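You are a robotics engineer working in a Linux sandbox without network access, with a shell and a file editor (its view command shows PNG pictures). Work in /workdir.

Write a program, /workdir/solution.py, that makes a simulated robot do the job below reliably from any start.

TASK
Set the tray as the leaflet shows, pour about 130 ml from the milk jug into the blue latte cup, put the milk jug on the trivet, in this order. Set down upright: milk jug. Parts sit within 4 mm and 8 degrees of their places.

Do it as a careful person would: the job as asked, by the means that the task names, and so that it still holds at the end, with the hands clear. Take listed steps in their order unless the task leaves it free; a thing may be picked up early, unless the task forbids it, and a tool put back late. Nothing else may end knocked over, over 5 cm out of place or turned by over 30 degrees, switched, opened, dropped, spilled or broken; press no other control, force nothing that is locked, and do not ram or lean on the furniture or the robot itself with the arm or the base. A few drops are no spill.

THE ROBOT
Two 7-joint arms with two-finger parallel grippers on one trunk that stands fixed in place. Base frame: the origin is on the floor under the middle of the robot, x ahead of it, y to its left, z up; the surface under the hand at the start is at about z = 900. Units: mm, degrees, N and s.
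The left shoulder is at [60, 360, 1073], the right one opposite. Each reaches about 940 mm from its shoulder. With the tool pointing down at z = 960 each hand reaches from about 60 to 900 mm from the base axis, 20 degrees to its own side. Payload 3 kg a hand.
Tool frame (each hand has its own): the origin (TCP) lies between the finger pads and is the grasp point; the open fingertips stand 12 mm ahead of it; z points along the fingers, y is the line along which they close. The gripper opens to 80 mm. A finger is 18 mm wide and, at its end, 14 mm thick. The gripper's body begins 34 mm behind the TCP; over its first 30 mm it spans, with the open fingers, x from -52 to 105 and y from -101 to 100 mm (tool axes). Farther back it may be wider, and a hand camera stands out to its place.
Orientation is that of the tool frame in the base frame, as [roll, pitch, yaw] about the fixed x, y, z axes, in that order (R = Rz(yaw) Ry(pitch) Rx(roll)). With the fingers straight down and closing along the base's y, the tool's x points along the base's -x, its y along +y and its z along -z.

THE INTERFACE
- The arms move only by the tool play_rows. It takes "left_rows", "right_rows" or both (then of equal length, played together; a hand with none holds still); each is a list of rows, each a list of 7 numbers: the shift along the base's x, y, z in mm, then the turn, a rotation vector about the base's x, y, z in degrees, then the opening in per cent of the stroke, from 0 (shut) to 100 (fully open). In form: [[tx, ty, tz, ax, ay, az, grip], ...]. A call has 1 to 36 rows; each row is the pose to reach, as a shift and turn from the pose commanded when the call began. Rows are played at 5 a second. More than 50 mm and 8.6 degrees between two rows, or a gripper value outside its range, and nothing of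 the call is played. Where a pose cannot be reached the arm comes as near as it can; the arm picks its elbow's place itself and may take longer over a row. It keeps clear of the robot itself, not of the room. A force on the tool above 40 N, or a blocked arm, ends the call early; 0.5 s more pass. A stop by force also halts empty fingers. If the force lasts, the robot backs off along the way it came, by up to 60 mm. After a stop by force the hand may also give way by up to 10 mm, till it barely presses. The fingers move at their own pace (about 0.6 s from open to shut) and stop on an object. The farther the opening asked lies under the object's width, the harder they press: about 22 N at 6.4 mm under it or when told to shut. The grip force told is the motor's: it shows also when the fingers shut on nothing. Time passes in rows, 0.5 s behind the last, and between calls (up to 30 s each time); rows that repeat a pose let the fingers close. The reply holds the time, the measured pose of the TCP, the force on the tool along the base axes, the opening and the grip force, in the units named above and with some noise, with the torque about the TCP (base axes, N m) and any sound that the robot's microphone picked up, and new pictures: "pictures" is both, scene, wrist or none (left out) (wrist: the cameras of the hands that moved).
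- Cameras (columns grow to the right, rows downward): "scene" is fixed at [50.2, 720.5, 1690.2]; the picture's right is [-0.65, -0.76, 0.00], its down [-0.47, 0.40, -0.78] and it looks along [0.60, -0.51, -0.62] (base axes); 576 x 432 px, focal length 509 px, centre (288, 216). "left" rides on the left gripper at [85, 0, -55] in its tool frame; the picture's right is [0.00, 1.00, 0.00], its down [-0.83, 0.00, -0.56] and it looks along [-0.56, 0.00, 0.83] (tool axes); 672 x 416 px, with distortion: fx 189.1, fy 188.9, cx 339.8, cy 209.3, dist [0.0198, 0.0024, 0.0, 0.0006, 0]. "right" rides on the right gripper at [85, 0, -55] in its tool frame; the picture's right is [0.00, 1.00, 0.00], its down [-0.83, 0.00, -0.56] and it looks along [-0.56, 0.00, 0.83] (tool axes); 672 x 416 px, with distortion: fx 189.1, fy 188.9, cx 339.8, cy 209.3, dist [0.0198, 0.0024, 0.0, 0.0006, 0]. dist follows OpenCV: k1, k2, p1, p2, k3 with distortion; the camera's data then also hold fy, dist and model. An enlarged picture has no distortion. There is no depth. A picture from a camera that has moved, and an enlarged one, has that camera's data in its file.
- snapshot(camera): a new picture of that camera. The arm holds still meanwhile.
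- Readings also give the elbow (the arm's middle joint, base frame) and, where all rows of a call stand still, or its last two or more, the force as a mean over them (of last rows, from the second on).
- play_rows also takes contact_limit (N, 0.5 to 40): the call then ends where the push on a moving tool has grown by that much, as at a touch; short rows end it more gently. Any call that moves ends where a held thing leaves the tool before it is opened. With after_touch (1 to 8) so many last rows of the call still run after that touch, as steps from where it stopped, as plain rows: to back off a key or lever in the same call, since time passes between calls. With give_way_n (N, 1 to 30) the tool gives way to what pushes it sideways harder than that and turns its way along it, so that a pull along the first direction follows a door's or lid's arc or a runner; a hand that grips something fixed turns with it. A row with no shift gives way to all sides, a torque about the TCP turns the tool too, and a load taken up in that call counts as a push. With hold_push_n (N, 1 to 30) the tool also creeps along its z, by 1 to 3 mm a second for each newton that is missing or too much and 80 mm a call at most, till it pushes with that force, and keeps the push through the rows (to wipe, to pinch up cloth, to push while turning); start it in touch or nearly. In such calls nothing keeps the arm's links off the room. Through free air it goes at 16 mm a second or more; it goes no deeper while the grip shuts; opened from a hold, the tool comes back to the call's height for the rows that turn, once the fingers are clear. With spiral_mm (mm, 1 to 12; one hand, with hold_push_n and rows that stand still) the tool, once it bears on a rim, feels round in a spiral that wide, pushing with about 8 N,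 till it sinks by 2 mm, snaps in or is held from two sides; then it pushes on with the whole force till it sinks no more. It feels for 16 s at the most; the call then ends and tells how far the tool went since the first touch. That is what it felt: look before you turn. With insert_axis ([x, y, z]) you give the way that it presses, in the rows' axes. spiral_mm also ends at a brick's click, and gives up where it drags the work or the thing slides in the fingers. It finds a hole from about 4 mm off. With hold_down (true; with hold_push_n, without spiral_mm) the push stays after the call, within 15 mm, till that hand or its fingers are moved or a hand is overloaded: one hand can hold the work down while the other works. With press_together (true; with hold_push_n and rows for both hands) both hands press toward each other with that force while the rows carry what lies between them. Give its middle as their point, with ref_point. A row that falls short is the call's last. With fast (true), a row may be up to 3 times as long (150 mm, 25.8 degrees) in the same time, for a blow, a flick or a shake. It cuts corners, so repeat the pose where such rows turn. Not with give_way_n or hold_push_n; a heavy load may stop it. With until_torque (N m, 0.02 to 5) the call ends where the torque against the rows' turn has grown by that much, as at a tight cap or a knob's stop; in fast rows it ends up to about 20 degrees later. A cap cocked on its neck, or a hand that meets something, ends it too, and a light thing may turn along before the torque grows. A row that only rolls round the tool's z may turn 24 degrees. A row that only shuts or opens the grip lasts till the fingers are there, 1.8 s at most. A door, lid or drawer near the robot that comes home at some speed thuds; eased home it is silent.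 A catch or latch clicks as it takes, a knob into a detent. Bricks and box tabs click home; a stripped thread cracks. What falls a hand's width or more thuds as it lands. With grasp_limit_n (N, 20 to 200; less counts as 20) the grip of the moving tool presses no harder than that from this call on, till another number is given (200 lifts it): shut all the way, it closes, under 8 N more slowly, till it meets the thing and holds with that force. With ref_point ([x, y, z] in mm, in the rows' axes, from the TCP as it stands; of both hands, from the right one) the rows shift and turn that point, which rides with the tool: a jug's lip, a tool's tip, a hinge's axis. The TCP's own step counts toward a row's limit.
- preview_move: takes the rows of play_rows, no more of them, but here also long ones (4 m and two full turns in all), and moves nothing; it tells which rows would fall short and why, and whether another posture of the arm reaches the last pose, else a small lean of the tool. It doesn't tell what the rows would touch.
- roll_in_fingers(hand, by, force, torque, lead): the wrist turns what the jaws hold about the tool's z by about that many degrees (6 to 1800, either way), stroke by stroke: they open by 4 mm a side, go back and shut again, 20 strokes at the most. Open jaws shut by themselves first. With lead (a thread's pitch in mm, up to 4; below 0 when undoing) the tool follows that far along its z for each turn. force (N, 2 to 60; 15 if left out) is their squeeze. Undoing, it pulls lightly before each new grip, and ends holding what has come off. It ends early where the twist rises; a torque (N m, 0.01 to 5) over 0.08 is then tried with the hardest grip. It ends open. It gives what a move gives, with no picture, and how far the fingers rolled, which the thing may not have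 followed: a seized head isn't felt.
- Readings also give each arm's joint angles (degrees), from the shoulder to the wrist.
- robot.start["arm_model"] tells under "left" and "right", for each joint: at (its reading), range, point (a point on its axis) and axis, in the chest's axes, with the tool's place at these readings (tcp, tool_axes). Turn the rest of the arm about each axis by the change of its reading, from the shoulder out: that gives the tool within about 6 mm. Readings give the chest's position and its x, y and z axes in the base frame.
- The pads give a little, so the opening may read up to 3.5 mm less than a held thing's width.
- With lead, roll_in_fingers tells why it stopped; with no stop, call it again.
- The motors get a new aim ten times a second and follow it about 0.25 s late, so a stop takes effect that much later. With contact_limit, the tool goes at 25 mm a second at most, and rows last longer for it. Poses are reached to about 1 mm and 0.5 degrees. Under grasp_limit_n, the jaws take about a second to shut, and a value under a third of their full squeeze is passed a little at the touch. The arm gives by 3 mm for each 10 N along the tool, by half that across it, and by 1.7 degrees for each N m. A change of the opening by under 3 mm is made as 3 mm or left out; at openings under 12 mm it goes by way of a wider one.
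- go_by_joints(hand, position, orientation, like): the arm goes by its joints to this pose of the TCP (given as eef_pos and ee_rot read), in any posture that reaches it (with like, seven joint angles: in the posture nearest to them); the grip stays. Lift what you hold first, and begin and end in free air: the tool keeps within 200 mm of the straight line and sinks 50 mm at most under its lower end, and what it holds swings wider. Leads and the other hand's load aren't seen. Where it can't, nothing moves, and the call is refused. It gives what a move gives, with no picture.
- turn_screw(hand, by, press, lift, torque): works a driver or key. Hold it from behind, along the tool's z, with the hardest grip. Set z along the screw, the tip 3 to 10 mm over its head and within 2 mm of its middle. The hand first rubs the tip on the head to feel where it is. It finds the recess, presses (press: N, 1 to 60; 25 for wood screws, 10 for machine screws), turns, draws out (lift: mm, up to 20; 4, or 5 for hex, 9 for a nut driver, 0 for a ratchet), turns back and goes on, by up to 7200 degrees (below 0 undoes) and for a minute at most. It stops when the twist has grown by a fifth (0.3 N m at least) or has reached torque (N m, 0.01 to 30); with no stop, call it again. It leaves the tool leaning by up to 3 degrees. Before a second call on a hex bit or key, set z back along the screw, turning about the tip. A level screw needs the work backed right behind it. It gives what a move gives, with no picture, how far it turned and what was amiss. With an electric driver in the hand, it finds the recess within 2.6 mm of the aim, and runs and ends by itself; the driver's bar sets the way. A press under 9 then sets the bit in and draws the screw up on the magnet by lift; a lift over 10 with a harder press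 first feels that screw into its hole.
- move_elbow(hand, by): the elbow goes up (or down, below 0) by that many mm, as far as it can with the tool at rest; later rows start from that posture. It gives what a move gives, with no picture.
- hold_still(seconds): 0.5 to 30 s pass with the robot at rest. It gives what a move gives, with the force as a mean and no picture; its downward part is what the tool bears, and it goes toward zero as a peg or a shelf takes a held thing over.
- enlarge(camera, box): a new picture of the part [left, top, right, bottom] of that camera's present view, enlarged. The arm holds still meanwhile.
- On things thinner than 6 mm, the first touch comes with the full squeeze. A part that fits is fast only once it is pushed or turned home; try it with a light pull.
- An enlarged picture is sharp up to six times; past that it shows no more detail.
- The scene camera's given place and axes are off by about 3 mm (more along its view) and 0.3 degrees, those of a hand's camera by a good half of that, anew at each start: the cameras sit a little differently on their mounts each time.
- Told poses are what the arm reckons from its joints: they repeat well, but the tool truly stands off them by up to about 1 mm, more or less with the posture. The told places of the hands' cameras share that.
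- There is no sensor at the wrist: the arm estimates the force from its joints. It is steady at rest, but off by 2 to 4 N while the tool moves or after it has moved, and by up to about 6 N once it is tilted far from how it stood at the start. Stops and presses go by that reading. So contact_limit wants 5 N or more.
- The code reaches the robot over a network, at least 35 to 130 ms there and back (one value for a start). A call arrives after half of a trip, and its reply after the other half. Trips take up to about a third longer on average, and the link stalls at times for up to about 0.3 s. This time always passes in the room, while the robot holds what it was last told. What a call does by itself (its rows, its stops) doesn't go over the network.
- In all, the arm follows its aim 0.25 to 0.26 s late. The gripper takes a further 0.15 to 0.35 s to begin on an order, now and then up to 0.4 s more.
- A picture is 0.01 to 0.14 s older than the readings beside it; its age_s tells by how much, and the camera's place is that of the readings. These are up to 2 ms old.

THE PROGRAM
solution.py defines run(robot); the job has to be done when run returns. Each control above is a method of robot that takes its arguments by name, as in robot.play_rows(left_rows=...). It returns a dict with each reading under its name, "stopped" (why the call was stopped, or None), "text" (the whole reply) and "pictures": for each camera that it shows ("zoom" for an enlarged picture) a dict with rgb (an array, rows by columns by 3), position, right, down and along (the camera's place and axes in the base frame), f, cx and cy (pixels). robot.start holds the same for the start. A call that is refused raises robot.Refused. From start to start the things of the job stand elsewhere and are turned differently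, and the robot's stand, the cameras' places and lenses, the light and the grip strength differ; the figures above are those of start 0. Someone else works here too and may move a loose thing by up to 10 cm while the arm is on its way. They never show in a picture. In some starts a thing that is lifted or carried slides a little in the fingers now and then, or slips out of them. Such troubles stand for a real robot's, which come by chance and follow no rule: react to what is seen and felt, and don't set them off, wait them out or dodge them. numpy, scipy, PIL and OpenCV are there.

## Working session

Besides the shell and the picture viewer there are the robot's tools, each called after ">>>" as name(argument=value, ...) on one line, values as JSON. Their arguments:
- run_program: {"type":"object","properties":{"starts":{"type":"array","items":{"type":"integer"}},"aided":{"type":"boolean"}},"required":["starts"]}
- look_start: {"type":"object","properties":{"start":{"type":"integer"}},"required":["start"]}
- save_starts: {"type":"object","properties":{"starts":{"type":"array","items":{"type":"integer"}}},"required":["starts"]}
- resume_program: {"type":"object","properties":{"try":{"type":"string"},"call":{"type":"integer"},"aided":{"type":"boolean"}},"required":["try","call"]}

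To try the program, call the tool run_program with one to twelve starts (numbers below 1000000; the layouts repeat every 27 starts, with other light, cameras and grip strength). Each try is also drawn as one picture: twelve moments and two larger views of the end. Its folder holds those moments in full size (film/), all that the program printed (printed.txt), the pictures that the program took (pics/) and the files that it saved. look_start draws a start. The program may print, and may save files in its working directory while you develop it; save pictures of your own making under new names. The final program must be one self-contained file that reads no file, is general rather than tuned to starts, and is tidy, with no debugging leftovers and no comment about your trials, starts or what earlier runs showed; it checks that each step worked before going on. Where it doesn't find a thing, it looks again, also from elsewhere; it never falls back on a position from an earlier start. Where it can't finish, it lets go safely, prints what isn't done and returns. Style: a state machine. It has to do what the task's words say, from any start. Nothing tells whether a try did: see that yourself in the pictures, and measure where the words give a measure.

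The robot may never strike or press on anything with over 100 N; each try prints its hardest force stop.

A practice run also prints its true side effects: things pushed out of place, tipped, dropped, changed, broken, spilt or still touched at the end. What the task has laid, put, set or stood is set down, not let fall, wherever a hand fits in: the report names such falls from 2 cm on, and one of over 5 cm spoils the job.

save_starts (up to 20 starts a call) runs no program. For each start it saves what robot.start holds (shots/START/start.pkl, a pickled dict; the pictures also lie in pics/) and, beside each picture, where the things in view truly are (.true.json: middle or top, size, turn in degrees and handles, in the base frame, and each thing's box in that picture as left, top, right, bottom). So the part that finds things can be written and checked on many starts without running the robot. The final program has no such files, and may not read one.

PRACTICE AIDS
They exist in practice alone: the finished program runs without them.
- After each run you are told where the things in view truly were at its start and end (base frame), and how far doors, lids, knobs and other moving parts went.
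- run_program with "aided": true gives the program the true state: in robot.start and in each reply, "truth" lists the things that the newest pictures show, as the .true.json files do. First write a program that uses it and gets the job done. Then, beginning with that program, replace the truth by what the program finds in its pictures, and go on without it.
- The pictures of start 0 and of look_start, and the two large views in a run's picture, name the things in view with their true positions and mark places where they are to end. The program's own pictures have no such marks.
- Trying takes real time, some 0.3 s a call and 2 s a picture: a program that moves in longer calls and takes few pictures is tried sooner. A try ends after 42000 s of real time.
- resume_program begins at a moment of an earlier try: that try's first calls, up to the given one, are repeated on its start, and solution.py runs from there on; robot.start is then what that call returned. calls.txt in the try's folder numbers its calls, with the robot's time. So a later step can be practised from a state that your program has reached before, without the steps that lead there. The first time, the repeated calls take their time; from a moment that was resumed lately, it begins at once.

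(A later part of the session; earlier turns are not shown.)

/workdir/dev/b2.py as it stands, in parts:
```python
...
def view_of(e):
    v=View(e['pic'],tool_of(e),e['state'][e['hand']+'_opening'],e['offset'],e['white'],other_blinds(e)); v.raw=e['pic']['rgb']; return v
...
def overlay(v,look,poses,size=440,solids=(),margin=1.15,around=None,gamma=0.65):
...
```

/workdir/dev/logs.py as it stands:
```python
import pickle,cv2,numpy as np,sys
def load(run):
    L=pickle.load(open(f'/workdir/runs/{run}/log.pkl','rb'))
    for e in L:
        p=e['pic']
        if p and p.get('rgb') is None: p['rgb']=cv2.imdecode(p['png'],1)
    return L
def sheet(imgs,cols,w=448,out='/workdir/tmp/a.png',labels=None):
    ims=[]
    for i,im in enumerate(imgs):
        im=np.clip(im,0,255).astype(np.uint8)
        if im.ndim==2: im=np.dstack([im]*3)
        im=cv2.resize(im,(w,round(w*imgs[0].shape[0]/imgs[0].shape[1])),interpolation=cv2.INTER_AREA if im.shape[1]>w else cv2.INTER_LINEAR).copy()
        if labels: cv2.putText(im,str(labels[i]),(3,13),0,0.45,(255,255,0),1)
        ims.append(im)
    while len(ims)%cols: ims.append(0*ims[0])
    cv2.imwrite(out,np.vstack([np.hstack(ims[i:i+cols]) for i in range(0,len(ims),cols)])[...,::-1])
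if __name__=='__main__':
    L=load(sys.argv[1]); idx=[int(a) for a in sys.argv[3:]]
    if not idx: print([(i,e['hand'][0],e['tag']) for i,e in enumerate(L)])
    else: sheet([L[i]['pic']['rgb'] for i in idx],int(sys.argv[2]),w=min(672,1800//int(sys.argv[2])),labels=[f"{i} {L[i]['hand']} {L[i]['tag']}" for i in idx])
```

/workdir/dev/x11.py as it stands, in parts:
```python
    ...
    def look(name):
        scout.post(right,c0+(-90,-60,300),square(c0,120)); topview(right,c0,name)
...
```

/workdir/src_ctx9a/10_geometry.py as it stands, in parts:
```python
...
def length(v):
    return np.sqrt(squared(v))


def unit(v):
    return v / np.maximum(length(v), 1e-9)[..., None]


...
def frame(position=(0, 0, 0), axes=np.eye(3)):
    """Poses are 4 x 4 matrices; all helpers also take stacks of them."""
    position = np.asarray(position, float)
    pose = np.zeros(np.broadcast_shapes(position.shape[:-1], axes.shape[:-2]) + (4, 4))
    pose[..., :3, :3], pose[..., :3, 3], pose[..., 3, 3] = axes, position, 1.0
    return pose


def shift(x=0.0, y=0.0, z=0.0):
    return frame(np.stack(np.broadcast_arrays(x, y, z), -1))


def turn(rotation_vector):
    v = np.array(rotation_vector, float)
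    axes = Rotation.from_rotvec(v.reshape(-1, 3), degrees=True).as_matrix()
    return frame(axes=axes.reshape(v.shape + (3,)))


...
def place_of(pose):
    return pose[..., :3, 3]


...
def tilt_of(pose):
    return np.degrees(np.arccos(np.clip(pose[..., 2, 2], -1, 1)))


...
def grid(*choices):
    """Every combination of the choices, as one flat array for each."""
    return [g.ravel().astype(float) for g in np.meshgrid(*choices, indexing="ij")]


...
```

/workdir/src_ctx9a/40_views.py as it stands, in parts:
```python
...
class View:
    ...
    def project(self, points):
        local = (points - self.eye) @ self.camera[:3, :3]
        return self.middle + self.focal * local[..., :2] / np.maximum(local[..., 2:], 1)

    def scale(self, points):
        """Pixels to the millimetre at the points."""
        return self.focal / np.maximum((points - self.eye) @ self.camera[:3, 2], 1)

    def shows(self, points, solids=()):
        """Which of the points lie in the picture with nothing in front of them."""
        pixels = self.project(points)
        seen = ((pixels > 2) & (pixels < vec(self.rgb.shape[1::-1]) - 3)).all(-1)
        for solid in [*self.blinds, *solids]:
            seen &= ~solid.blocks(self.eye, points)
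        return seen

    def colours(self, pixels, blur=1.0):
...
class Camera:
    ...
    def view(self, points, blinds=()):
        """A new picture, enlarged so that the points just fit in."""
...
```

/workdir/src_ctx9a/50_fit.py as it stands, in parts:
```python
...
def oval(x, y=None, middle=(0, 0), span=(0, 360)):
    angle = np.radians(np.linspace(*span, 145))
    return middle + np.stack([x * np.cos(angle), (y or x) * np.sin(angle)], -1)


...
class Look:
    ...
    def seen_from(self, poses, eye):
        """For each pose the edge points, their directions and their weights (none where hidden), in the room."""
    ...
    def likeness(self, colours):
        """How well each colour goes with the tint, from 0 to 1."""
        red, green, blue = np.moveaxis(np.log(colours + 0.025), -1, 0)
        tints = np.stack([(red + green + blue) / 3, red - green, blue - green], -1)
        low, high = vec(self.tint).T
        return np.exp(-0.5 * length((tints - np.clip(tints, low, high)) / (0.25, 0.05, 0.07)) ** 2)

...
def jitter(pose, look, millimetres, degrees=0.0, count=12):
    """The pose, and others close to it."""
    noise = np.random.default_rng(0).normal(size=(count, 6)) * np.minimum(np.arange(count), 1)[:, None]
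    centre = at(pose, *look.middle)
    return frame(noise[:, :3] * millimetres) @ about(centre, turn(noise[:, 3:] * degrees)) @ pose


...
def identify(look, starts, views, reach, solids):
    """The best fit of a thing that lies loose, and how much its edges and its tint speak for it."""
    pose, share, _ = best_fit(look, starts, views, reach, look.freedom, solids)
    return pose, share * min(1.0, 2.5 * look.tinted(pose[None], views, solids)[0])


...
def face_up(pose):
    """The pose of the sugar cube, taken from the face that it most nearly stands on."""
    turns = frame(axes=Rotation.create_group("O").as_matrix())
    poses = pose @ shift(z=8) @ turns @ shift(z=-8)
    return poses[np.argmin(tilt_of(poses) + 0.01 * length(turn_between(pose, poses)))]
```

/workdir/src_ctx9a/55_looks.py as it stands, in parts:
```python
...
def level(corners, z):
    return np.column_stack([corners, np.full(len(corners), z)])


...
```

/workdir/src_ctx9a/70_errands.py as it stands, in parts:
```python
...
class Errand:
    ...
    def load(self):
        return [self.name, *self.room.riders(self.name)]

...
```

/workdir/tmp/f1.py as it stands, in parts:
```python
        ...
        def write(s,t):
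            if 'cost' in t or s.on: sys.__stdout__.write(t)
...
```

```bash
cd /workdir && export OMP_NUM_THREADS=1 OPENBLAS_NUM_THREADS=1; grep -h "spot lump" runs/02[5-7]*/dev.txt runs/018*/dev.txt | cut -c1-150 | awk '{$1="";$2="";$3="";print}' | head -40; python3 - <<'E'
import json,glob
for s in range(27):
    T={}
    for f in glob.glob(f'/workdir/shots/{s}/**/*.true.json',recursive=True):
        j=json.load(open(f))
        for t in (j['things'] if isinstance(j,dict) else j): T[t['name']]=t
    print(s,*[(n[:7],T[n]['centre'][2],T[n]['tilt']) for n in('sugar lump','almond biscuit','sugar dish','biscuit dish','latte saucer','latte spoon') if n in T and (T[n]['tilt'] or n=='sugar lump')])
E
```

```text
   spot lump True 0.70* 0.47! 0.44! 0.40! | 0.71* err [ 0.7 -1. -2.2] tilt 1.3/0 yaw 0.1 cpu 5.2
   spot lump True 0.73* 0.54! 0.43! 0.41! | 0.73* err [-0.6 0.1 1.4] tilt 2.1/0 yaw -0.7 cpu 6.0
   spot lump True 0.71* 0.61! 0.49! 0.44! | 0.75* 0.59! err [-1.3 -0. -1.1] tilt 1.0/0 yaw -0.8 cpu 5.0
   spot lump True 0.73* 0.51! 0.44! 0.38! | 0.73* err [ 1.3 0.2 -1.1] tilt 1.0/0 yaw -0.2 cpu 6.1
   spot lump True 0.65* 0.48! 0.46! 0.42! | 0.56* err [-0.6 -0.3 1.5] tilt 2.0/0 yaw -0.2 cpu 5.3
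   spot lump True 0.73* 0.43! 0.43! 0.43! | 0.69* err [-0.2 0.6 1.3] tilt 2.2/0 yaw -0.1 cpu 3.1
   spot lump True 0.49! 0.46! 0.42! 0.39! | 0.39! 0.39! 0.41! err [352.2 179.1 6.4] tilt 28.3/0 yaw -11.7 cpu 5.9
   spot lump False 0.46! 0.39! 0.38! 0.32! | 0.36! 0.34! 0.33! cpu 3.3
   spot lump False 0.38! 0.38! 0.38! 0.36! | 0.37! 0.37! 0.37! cpu 5.0
   spot lump True 0.47! 0.43! 0.42! 0.40! | 0.40! 0.38! 0.40! err [361.8 183.4 9.6] tilt 15.4/0 yaw 21.5 cpu 8.4
   spot lump False 0.45! 0.41! 0.37! 0.36! | 0.35! 0.40! 0.34! cpu 3.8
   spot lump True 0.44! 0.41! 0.35! 0.34! | 0.41! 0.39! err [376.4 183.2 8.4] tilt 23.4/0 yaw -31.2 cpu 5.4
   spot lump True 0.47! 0.40! 0.36! 0.30! | 0.43! 0.41! err [372.8 180. 9.8] tilt 21.3/0 yaw 40.1 cpu 3.4
   spot lump True 0.70* 0.62! 0.41! 0.40! | 0.74* 0.60! err [1. 1.7 0.5] tilt 0.8/0 yaw -0.8 cpu 6.0
   spot lump True 0.74* 0.49! 0.46! 0.45! | 0.73* err [ 0.6 0.8 -1.2] tilt 0.5/0 yaw 0.8 cpu 5.9
   spot lump True 0.72* 0.52! 0.51! 0.50! | 0.73* err [-0.3 -2.1 -0.9] tilt 2.2/0 yaw 0.8 cpu 5.5
   spot lump True 0.58* 0.48! 0.43! 0.38! | 0.57* 0.38! err [-0.6 -0.4 -0.5] tilt 0.5/0 yaw -0.3 cpu 11.9
   spot lump True 0.70* 0.44! 0.34! 0.32! | 0.73* err [1.1 1.6 0.3] tilt 0.8/0 yaw -0.7 cpu 11.0
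   spot lump True 0.74* 0.39! 0.36! 0.31! | 0.76* err [0.9 2. 0.7] tilt 1.2/0 yaw 0.3 cpu 6.8
   spot lump True 0.74* 0.36! 0.33! 0.32! | 0.74* err [-0.2 -0.6 0.3] tilt 0.4/0 yaw 1.3 cpu 12.7
   spot lump True 0.72* 0.39! 0.36! 0.34! | 0.72* err [-0.3 -1.9 -0. ] tilt 2.2/0 yaw 0.8 cpu 12.7
   spot lump True 0.71* 0.43! 0.38! 0.36! | 0.71* err [ 0.1 0.9 -0.3] tilt 1.3/0 yaw -0.6 cpu 12.2
   spot lump True 0.42! 0.36! 0.34! 0.34! | 0.47! 0.35! 0.31! err [-289.7 357.2 1.6] tilt 7.6/27 yaw 31.8 cpu 13.0
   spot lump True 0.42! 0.34! 0.32! 0.30! | 0.57! 0.35! err [-338.7 498.4 3.1] tilt 32.7/27 yaw 31.3 cpu 7.0
   spot lump False 0.36! 0.36! 0.35! 0.34! | 0.47! 0.48! 0.48! cpu 7.2
   spot lump False 0.39! 0.36! 0.35! 0.34! | 0.49! 0.27! 0.30! cpu 12.6
   spot lump False 0.32! 0.32! 0.31! 0.31! | 0.44! 0.39! 0.40! cpu 14.4
   spot lump False 0.34! 0.34! 0.33! 0.29! | 0.54! 0.47! 0.47! cpu 14.5
   spot lump False 0.40! 0.30! 0.29! 0.29! | 0.40! cpu 26.7
   spot lump False 0.42! 0.41! 0.38! 0.35! | 0.51! 0.26! 0.57! cpu 44.2
   spot lump True 0.71* 0.33! 0.32! 0.30! | 0.72* err [ 1.3 1.9 -3.7] tilt 1.6/0 yaw -0.4 cpu 13.0
   spot lump True 0.73* 0.54! 0.45! 0.42! | 0.71* err [-0.2 -1.5 3.6] tilt 0.5/0 yaw 0.9 cpu 11.9
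   spot lump True 0.75* 0.44! 0.42! 0.36! | 0.70* err [ 0.8 0.1 -3.3] tilt 2.0/0 yaw 0.4 cpu 4.8
   spot lump True 0.63* 0.47! 0.43! 0.41! | 0.64* err [-1.6 0.1 -0.8] tilt 1.0/0 yaw -0.4 cpu 4.7
   spot lump True 0.72* 0.61! 0.51! 0.42! | 0.74* 0.61! err [-1.1 -0.3 -1.9] tilt 1.1/0 yaw -0.4 cpu 4.7
   spot lump True 0.72* 0.42! 0.41! 0.41! | 0.72* err [ 1.2 -0.7 0.2] tilt 0.8/0 yaw 0.8 cpu 4.1
0 ('sugar l', 918.0, 0) ('almond ', 916.0, 38)
1 ('sugar l', 918.0, 0)
2 ('sugar l', 908.0, 90) ('almond ', 917.0, 47)
3 ('sugar l', 918.0, 0) ('almond ', 915.0, 27) ('sugar d', 915.0, 30) ('biscuit', 918.0, 27)
4 ('sugar l', 918.0, 0)
5 ('sugar l', 918.0, 0) ('sugar d', 915.0, 31)
6 ('sugar l', 918.0, 0) ('sugar d', 915.0, 28)
7 ('sugar l', 918.0, 0) ('almond ', 915.0, 30)
8 ('sugar l', 912.0, 27)
9 ('sugar l', 918.0, 0)
10 ('sugar l', 918.0, 0) ('sugar d', 916.0, 36) ('biscuit', 918.0, 24)
11 ('sugar l', 918.0, 0) ('almond ', 915.0, 25) ('sugar d', 915.0, 27)
12 ('sugar l', 918.0, 0)
13 ('sugar l', 918.0, 0) ('biscuit', 918.0, 25) ('latte s', 917.0, 15)
14 ('sugar l', 918.0, 0) ('sugar d', 916.0, 38)
15 ('sugar l', 918.0, 0) ('biscuit', 917.0, 22)
16 ('sugar l', 918.0, 0) ('biscuit', 918.0, 25)
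17 ('sugar l', 908.0, 90) ('almond ', 915.0, 30)
18 ('sugar l', 908.0, 90)
19 ('sugar l', 912.0, 29)
20 ('sugar l', 918.0, 0) ('almond ', 915.0, 29)
21 ('sugar l', 918.0, 0) ('almond ', 916.0, 38) ('sugar d', 916.0, 44)
22 ('sugar l', 918.0, 0)
23 ('sugar l', 918.0, 0)
24 ('sugar l', 918.0, 0)
25 ('sugar l', 908.0, 90) ('biscuit', 919.0, 31)
26 ('sugar l', 908.0, 90) ('sugar d', 916.0, 40)
```

```bash
cd /workdir && export OMP_NUM_THREADS=1 OPENBLAS_NUM_THREADS=1; cat > tmp/c1.py <<'E'
import sys,time; sys.path.insert(0,'/workdir/dev')
from b2 import *
THR=float(os.environ.get('THR',0.02)); BL=float(os.environ.get('BL',1.0)); PRE=float(os.environ.get('PRE',0.4))
def grain(view, scale):
    smooth = np.log(cv2.GaussianBlur(view.rgb, (0, 0), max(PRE * scale,0.7)) + 0.1)
    down, across = np.gradient(smooth * scale, axis=(0, 1))
    doubled = ((across + 1j * down) ** 2).mean(-1)
    doubled = doubled / (np.abs(doubled) + THR ** 2)
    return cv2.GaussianBlur(np.dstack([doubled.real, doubled.imag]).astype(np.float32), (0, 0), BL*scale)
def cube_stances():
    upright = rz(np.arange(0, 90, 15.0))
    leaning = (turn(level(oval(28)[:-1:18], 0))[:, None] @ upright[::1]).reshape(-1, 4, 4)
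    return np.concatenate([shift(z=z) @ t @ shift(z=-8) for z, t in ((908, upright), (917.5, upright), (926, upright), (912.5, leaning))])
def cube_spots(look, views, middle, half):
    stances=cube_stances(); grains=[grain(v, np.median(v.scale(middle))) for v in views]
    block = np.stack(grid(np.arange(-30,30,3.0),np.arange(-30,30,3.0),(0,)),-1)
    found=[]
    for x,y in zip(*grid(*[np.arange(-half,half+30,60)]*2)):
        corner=middle*(1,1,0)+(x,y,0); poses=frame(corner)@stances; c=corner+(0,0,915)
        total=np.zeros((len(block),len(stances))); seen=np.zeros(len(block))
        for v,g in zip(views,grains):
            shown=v.shows(c+block)
            if shown.mean()<0.05: continue
            points,along,weights=[a[:,::3] for a in look.seen_from(poses,v.eye)]
            pixels=v.project(points); way=unit(v.project(points+0.1*along)-pixels)
            doubled=-(way@(1,1j))**2*weights/weights.sum(1,keepdims=True)
            where=((v.project(c+block[shown])-v.project(c))[:,None]+pixels.reshape(-1,2)).astype(np.float32)
            s=cv2.remap(g,where,None,cv2.INTER_LINEAR).reshape(len(where),len(stances),-1)
            score=np.einsum('psk,sk->ps',s,np.stack([doubled.real,doubled.imag],-1).reshape(len(stances),-1).astype(np.float32))
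            total[shown]+=score*np.sqrt(look.likeness(v.colours(v.project(c+block[shown]),3.0)))[:,None]; seen+=shown
        total/=np.maximum(seen,1.5)[:,None]
        p,s=np.unravel_index(np.argmax(total),total.shape)
        found.append((total[p,s],frame(block[p])@poses[s]))
    found.sort(key=lambda f:-f[0]); return found
if __name__=='__main__':
  for o in pickle.load(open('/workdir/tmp/tiles.pkl','rb')):
    if len(sys.argv)>1 and not any(a in o['run'] for a in sys.argv[1:]): continue
    for e in o['tiles']: e['pic']['rgb']=cv2.imdecode(e['pic']['png'],1)
    try: V=[view_of(e) for e in o['tiles']]
    except Exception as x: continue
    t=o['truth'].get(SUGAR); c=vec(t['centre']); mid=place_of(o['beliefs'][TRAY])+(30,-370,9); t0=time.time()
    F=cube_spots(LOOKS[SUGAR],V,mid,230)
    print(o['run'],c[2],' '.join('%.2f%s'%(m,'*' if length(at(P,0,0,8)-c)<6 else '') for m,P in F[:6]),'%.1fs'%(time.time()-t0),flush=True)
E
python3 tmp/c1.py
```

```text
015_start0 918.0 0.46 0.45 0.37 0.35 0.33* 0.33 3.7s
016_start0 918.0 0.44 0.41 0.37 0.35 0.33 0.32* 3.6s
017_start0 918.0 0.45 0.44 0.34 0.34 0.33* 0.33 3.7s
017_start18 908.0 0.37* 0.37 0.31 0.31 0.30 0.30 3.3s
017_start5 918.0 0.38* 0.36 0.33 0.32 0.30 0.29 3.3s
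018_start13 918.0 0.36 0.35 0.35 0.35* 0.34 0.33 3.3s
018_start18 908.0 0.37 0.36* 0.34 0.32 0.31 0.31 3.4s
018_start3 918.0 0.36 0.35 0.34 0.33 0.31* 0.30 3.4s
018_start5 918.0 0.37* 0.33 0.33 0.31 0.30 0.30 3.5s
025_start20 918.0 0.39* 0.33 0.32 0.30 0.30 0.29 3.4s
025_start22 918.0 0.43* 0.33 0.33 0.31 0.30 0.30 3.4s
025_start3 918.0 0.36 0.36* 0.35 0.32 0.32 0.30 3.5s
026_start27 918.0 0.44 0.38 0.33 0.31 0.30 0.30 3.7s
026_start28 918.0 0.33* 0.32 0.31 0.30 0.30 0.30 3.5s
026_start29 908.0 0.38 0.36* 0.35 0.35 0.34 0.30 3.4s
026_start30 918.0 0.44 0.40* 0.40 0.38 0.30 0.30 3.4s
026_start31 918.0 0.35 0.33 0.33 0.32 0.31 0.29 3.4s
026_start33 918.0 0.36 0.35 0.34 0.34 0.33 0.33 3.8s
027_start29 908.0 0.40 0.35 0.35* 0.34 0.32 0.30 4.3s
027_start30 918.0 0.42 0.39* 0.38 0.36 0.32 0.31 3.9s
027_start32 918.0 0.34 0.34* 0.32 0.31 0.31 0.29 4.1s
027_start33 918.0 0.37 0.36 0.36 0.36 0.33 0.33 3.9s
027_start34 918.0 0.38* 0.36 0.33 0.33 0.31 0.31 3.7s
027_start35 912.0 0.38* 0.36 0.31 0.30 0.30 0.30 3.9s
027_start36 918.0 0.37* 0.32 0.32 0.31 0.31 0.31 4.4s
027_start37 918.0 0.34* 0.31 0.30 0.29 0.29 0.28 4.4s
```

```bash
cd /workdir && export OMP_NUM_THREADS=1 OPENBLAS_NUM_THREADS=1; python3 - <<'E'
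s=open('tmp/c1.py').read()
s=s.replace("    return cv2.GaussianBlur(np.dstack([doubled.real, doubled.imag]).astype(np.float32), (0, 0), BL*scale)","    g=np.dstack([doubled.real, doubled.imag]).astype(np.float32)\n    return cv2.GaussianBlur(g, (0, 0), BL*scale)-HP*cv2.GaussianBlur(g,(0,0),WD*scale)")
s=s.replace("def grain","HP=float(os.environ.get('HP',1)); WD=float(os.environ.get('WD',4))\ndef grain",1)
s=s.replace("    print(o['run'],c[2]","    tr=[m for m,P in F if length(at(P,0,0,8)-c)<6]; jk=[m for m,P in F if length(at(P,0,0,8)-c)>20]\n    if os.environ.get('Q'): print('%.2f/%d'%(tr[0]/jk[0],sum(j>tr[0] for j in jk)) if tr else 'X',end=' ',flush=True); continue\n    print(o['run'],c[2]")
open('tmp/c1.py','w').write(s)
E
run(){ echo "$1: $(env Q=1 $1 python3 tmp/c1.py 015 start18 start3 start27 start29)"; }
(run "HP=1"; run "HP=1 WD=2.5"; run "THR=0.04" ) & (run "THR=0.01"; run "BL=0.7"; run "PRE=0.7") ; wait
```

```text
THR=0.01: 1.10/0 1.31/0 1.26/0 0.92/1 1.11/0 X 1.11/0 1.48/0 X 1.15/0 1.08/0 1.31/0 X 1.16/0 1.31/0 1.39/0 1.43/0 1.06/0 
HP=1: 1.14/0 1.43/0 1.33/0 0.92/1 1.13/0 X 1.22/0 1.43/0 X 1.15/0 1.12/0 1.27/0 1.03/0 1.20/0 1.29/0 1.40/0 1.39/0 1.11/0 
BL=0.7: 1.16/0 1.41/0 1.31/0 0.97/1 1.18/0 X 1.22/0 1.51/0 X 1.09/0 1.12/0 1.29/0 0.94/3 1.13/0 1.15/0 1.42/0 1.36/0 1.05/0 
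HP=1 WD=2.5: 1.13/0 1.32/0 1.19/0 1.00/1 1.10/0 X 1.15/0 1.53/0 X 1.06/0 1.01/0 1.46/0 X 1.14/0 1.06/0 1.44/0 1.40/0 X 
PRE=0.7: 1.33/0 1.33/0 1.26/0 0.95/1 1.15/0 1.46/0 1.18/0 1.43/0 X 1.12/0 1.11/0 1.31/0 1.04/0 1.13/0 1.33/0 1.42/0 X 1.10/0 
THR=0.04: 1.21/0 1.42/0 1.30/0 0.95/2 1.13/0 X 1.23/0 1.36/0 X 1.17/0 1.13/0 1.22/0 1.08/0 1.24/0 1.26/0 1.39/0 1.33/0 1.07/0 
```

```bash
cd /workdir && export OMP_NUM_THREADS=1 OPENBLAS_NUM_THREADS=1; python3 - <<'E'
s=open('tmp/c1.py').read()
s=s.replace("""        p,s=np.unravel_index(np.argmax(total),total.shape)
        found.append((total[p,s],frame(block[p])@poses[s]))
""","""        best=total.max(1); peaks=best>=cv2.dilate(best.reshape(20,20),np.ones((3,3))).ravel()
        found+=[(best[p],frame(block[p])@poses[np.argmax(total[p])]) for p in np.flatnonzero(peaks)]
""")
s=s.replace("'THR',0.02","'THR',0.03").replace("'PRE',0.4","'PRE',0.55")
s=s[:s.index("    tr=[m")]+"""    rank=next((i for i,(m,P) in enumerate(F) if length(at(P,0,0,8)-c)<6),-1); t1=time.time(); look=LOOKS[SUGAR]; R=[]
    for m,P in F[:16]:
        showing=[v for v in V if v.shows(at(P,0,0,8))]
        if showing: R.append(identify(look,jitter(P,look,1.5,8),showing,2.0,()))
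    R.sort(key=lambda r:-r[1])
    print(o['run'],c[2],'rank',rank,' '.join('%.2f%s'%(m,'*' if length(at(P,0,0,8)-c)<4 else '~' if length(at(P,0,0,8)-c)<20 else '') for P,m in R[:6]),'%.1fs %.1fs'%(t1-t0,time.time()-t1),flush=True)
"""
open('tmp/c1.py','w').write(s)
E
python3 tmp/c1.py 01 025 > tmp/o1.txt & python3 tmp/c1.py 026 027 > tmp/o2.txt; wait; cat tmp/o1.txt tmp/o2.txt
```

```text
015_start0 918.0 rank 0 0.72* 0.72* 0.51 0.49 0.48 0.45 4.3s 3.3s
016_start0 918.0 rank 0 0.71* 0.71* 0.71* 0.49 0.48 0.48 4.1s 3.0s
017_start0 918.0 rank 0 0.72* 0.72* 0.72* 0.50 0.49~ 0.49 4.2s 3.3s
017_start18 908.0 rank 0 0.63* 0.63* 0.45 0.44 0.44 0.44 4.0s 3.1s
017_start5 918.0 rank 0 0.72* 0.72* 0.54 0.52 0.49 0.49 3.9s 3.6s
018_start13 918.0 rank 0 0.75* 0.58~ 0.50 0.49 0.49 0.47 4.0s 3.8s
018_start18 908.0 rank 0 0.63* 0.62* 0.47 0.46 0.45 0.45 4.0s 3.2s
018_start3 918.0 rank 1 0.72* 0.53* 0.48 0.48 0.47 0.47 3.9s 3.4s
018_start5 918.0 rank 0 0.72* 0.70* 0.62 0.50 0.47 0.45 3.9s 3.6s
025_start20 918.0 rank 0 0.70* 0.52 0.49 0.48 0.48 0.47 3.9s 3.6s
025_start22 918.0 rank 0 0.73* 0.47 0.46 0.46 0.45 0.44 3.8s 3.0s
025_start3 918.0 rank 0 0.71* 0.48 0.48 0.48 0.44 0.44 3.8s 3.4s
026_start27 918.0 rank 1 0.73* 0.72* 0.49 0.48 0.46 0.45 4.2s 3.7s
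026_start28 918.0 rank 0 0.77* 0.49 0.46 0.45 0.43 0.42 3.9s 3.1s
026_start29 908.0 rank 0 0.56* 0.51 0.49 0.49 0.43 0.43 3.9s 3.2s
026_start30 918.0 rank 0 0.70* 0.63 0.63 0.61 0.50 0.49 4.0s 3.4s
026_start31 918.0 rank 2 0.74* 0.68* 0.63~ 0.48 0.48 0.48 4.0s 4.4s
026_start33 918.0 rank 0 0.72* 0.54 0.52~ 0.50 0.48 0.47 4.2s 4.0s
027_start29 908.0 rank 0 0.58* 0.48 0.47 0.47 0.46 0.44 4.0s 3.7s
027_start30 918.0 rank 0 0.70* 0.62 0.62 0.60 0.48 0.46 4.0s 3.3s
027_start32 918.0 rank 0 0.74* 0.49 0.49 0.48 0.46 0.46 3.9s 3.2s
027_start33 918.0 rank 0 0.72* 0.54 0.51~ 0.50 0.47 0.45 4.1s 3.7s
027_start34 918.0 rank 0 0.70* 0.55* 0.54 0.52 0.49 0.49 4.1s 3.9s
027_start35 912.0 rank 0 0.69* 0.48 0.48 0.46 0.43 0.43 4.0s 3.0s
027_start36 918.0 rank 0 0.70~ 0.70~ 0.55~ 0.47 0.45 0.45 3.6s 3.7s
027_start37 918.0 rank 1 0.77* 0.76* 0.71~ 0.61 0.60 0.56~ 3.5s 3.0s
```

```bash
cd /workdir && export OMP_NUM_THREADS=1 OPENBLAS_NUM_THREADS=1; cat > tmp/c2.py <<'E'
from c1 import *
def glance(look,P,V):
    out=[]
    for v in V:
        if not hasattr(v,'g'): v.g=grain(v,np.median(v.scale(at(P))))
        points,along,weights=look.seen_from(P[None],v.eye)
        pixels=v.project(points); way=unit(v.project(points+0.1*along)-pixels)
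        doubled=-(way@(1,1j))**2*weights/weights.sum(1,keepdims=True)
        s=cv2.remap(v.g,pixels.astype(np.float32),None,cv2.INTER_LINEAR)
        out.append((s[...,0]*doubled.real+s[...,1]*doubled.imag).sum())
    return np.mean(out)
ims=[];lab=[]
for o in pickle.load(open('/workdir/tmp/tiles.pkl','rb')):
    if not any(a in o['run'] for a in sys.argv[2:]): continue
    for e in o['tiles']: e['pic']['rgb']=cv2.imdecode(e['pic']['png'],1)
    V=[view_of(e) for e in o['tiles']]
    t=o['truth'].get(SUGAR); c=vec(t['centre']); mid=place_of(o['beliefs'][TRAY])+(30,-370,9)
    F=cube_spots(LOOKS[SUGAR],V,mid,230); look=LOOKS[SUGAR]; R=[]
    for m,P in F[:10]:
        showing=[v for v in V if v.shows(at(P,0,0,8))]
        if showing:
            Q,sh=identify(look,jitter(P,look,1.5,8),showing,2.0,()); R.append((sh,m,glance(look,Q,showing),Q,showing))
    R.sort(key=lambda r:-r[0]); T=[r for r in R if length(at(r[3],0,0,8)-c)<6][:1]; J=[r for r in R if length(at(r[3],0,0,8)-c)>20][:3]
    print(o['run'],' | '.join('%.2f %.2f %.2f t%.0f z%.0f n%d'%(*r[:3],tilt_of(face_up(r[3])),at(r[3],0,0,8)[2],len({tuple(v.eye.round()) for v in r[4]})) for r in T+J),flush=True)
    ims.append(overlay(J[0][4][0],look,[J[0][3]],size=200,margin=2.5)); lab.append(o['run']+' %.2f'%J[0][0])
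sheet(ims,7,w=200,labels=lab,out=sys.argv[1])
E
cd tmp; python3 c2.py a.png 017 018 025 > o1.txt & python3 c2.py b.png 026 027 > o2.txt; wait; cat o1.txt o2.txt
```

```text
017_start0 0.72 0.19 0.34 t1 z919 n2 | 0.49 0.15 0.15 t5 z929 n3 | 0.49 0.16 0.16 t9 z928 n3 | 0.45 0.18 0.15 t30 z911 n4
017_start18 0.63 0.16 0.26 t1 z907 n2 | 0.44 0.15 0.15 t36 z914 n2 | 0.44 0.15 0.16 t28 z916 n2 | 0.40 0.15 0.01 t36 z917 n2
017_start5 0.72 0.20 0.34 t1 z917 n2 | 0.54 0.17 0.19 t30 z914 n3 | 0.52 0.19 0.20 t18 z911 n3 | 0.49 0.18 0.20 t4 z910 n3
018_start13 0.75 0.20 0.35 t1 z915 n2 | 0.50 0.19 0.17 t22 z920 n2 | 0.49 0.17 0.17 t11 z923 n2 | 0.45 0.17 0.12 t9 z927 n3
018_start18 0.63 0.21 0.25 t0 z907 n2 | 0.47 0.15 0.11 t22 z907 n3 | 0.46 0.15 0.10 t36 z915 n3 | 0.45 0.15 0.15 t26 z910 n3
018_start3 0.72 0.19 0.33 t2 z916 n3 | 0.47 0.16 0.22 t44 z910 n2 | 0.44 0.20 0.15 t29 z912 n3 | 0.43 0.18 0.10 t31 z910 n3
018_start5 0.72 0.23 0.34 t1 z918 n2 | 0.62 0.17 0.17 t4 z902 n2 | 0.50 0.19 0.19 t19 z908 n3 | 0.47 0.17 0.18 t36 z914 n3
025_start20 0.70 0.24 0.26 t2 z916 n3 | 0.52 0.17 0.15 t43 z916 n3 | 0.48 0.15 0.11 t21 z923 n2 | 0.47 0.18 0.15 t24 z918 n3
025_start22 0.73 0.30 0.34 t3 z920 n3 | 0.47 0.17 0.14 t33 z919 n2 | 0.46 0.14 0.23 t24 z912 n1 | 0.46 0.14 0.05 t25 z912 n3
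025_start3 0.71 0.22 0.33 t1 z917 n2 | 0.48 0.15 0.15 t31 z916 n2 | 0.48 0.17 0.20 t45 z911 n2 | 0.48 0.14 0.14 t36 z912 n2
026_start27 0.73 0.21 0.33 t1 z917 n2 | 0.49 0.15 0.12 t25 z911 n2 | 0.48 0.15 0.11 t33 z912 n2 | 0.46 0.16 0.11 t36 z918 n2
026_start28 0.77 0.19 0.33 t3 z920 n2 | 0.49 0.16 0.18 t46 z913 n2 | 0.46 0.16 0.12 t25 z905 n2 | 0.45 0.17 0.12 t35 z908 n2
026_start29 0.56 0.22 0.23 t0 z908 n2 | 0.51 0.17 0.14 t34 z919 n3 | 0.49 0.16 0.11 t16 z913 n2 | 0.43 0.16 0.26 t31 z917 n1
026_start30 0.70 0.27 0.33 t1 z919 n2 | 0.63 0.15 0.13 t23 z910 n2 | 0.49 0.19 0.16 t40 z911 n2 | 0.46 0.14 0.09 t35 z918 n3
026_start31 0.74 0.17 0.30 t1 z917 n2 | 0.48 0.16 0.18 t2 z933 n2 | 0.48 0.16 0.18 t19 z930 n2 | 0.43 0.17 0.12 t31 z914 n2
026_start33 0.72 0.23 0.33 t2 z917 n2 | 0.54 0.16 0.17 t29 z929 n2 | 0.48 0.16 0.16 t19 z920 n3 | 0.47 0.17 0.16 t19 z912 n3
027_start29 0.58 0.21 0.25 t1 z908 n2 | 0.48 0.15 0.13 t19 z915 n3 | 0.47 0.16 0.16 t28 z912 n2 | 0.46 0.17 0.12 t36 z916 n3
027_start30 0.70 0.26 0.32 t1 z919 n3 | 0.48 0.21 0.17 t40 z912 n2 | 0.46 0.15 0.22 t32 z912 n1 | 0.46 0.14 0.18 t31 z915 n2
027_start32 0.74 0.20 0.31 t1 z918 n2 | 0.49 0.18 0.15 t4 z912 n2 | 0.46 0.17 0.14 t30 z905 n2 | 0.45 0.16 0.15 t7 z913 n2
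027_start33 0.72 0.23 0.33 t2 z918 n2 | 0.45 0.16 0.17 t29 z910 n3 | 0.44 0.15 0.17 t11 z908 n3 | 0.43 0.15 0.12 t40 z910 n3
027_start34 0.70 0.25 0.32 t2 z918 n2 | 0.52 0.16 0.18 t11 z918 n2 | 0.49 0.17 0.20 t35 z912 n2 | 0.47 0.16 0.15 t10 z909 n2
027_start35 0.69 0.28 0.31 t29 z913 n2 | 0.48 0.16 0.13 t8 z918 n3 | 0.48 0.15 0.17 t28 z916 n3 | 0.43 0.16 0.21 t29 z909 n2
027_start36 0.70 0.26 0.36 t2 z914 n2 | 0.47 0.14 0.11 t13 z919 n2 | 0.45 0.16 0.14 t13 z912 n2 | 0.45 0.16 0.18 t47 z916 n2
027_start37 0.77 0.21 0.30 t1 z919 n2 | 0.61 0.16 0.18 t23 z911 n2 | 0.54 0.16 0.19 t18 z921 n2 | 0.48 0.15 0.19 t42 z913 n1
```

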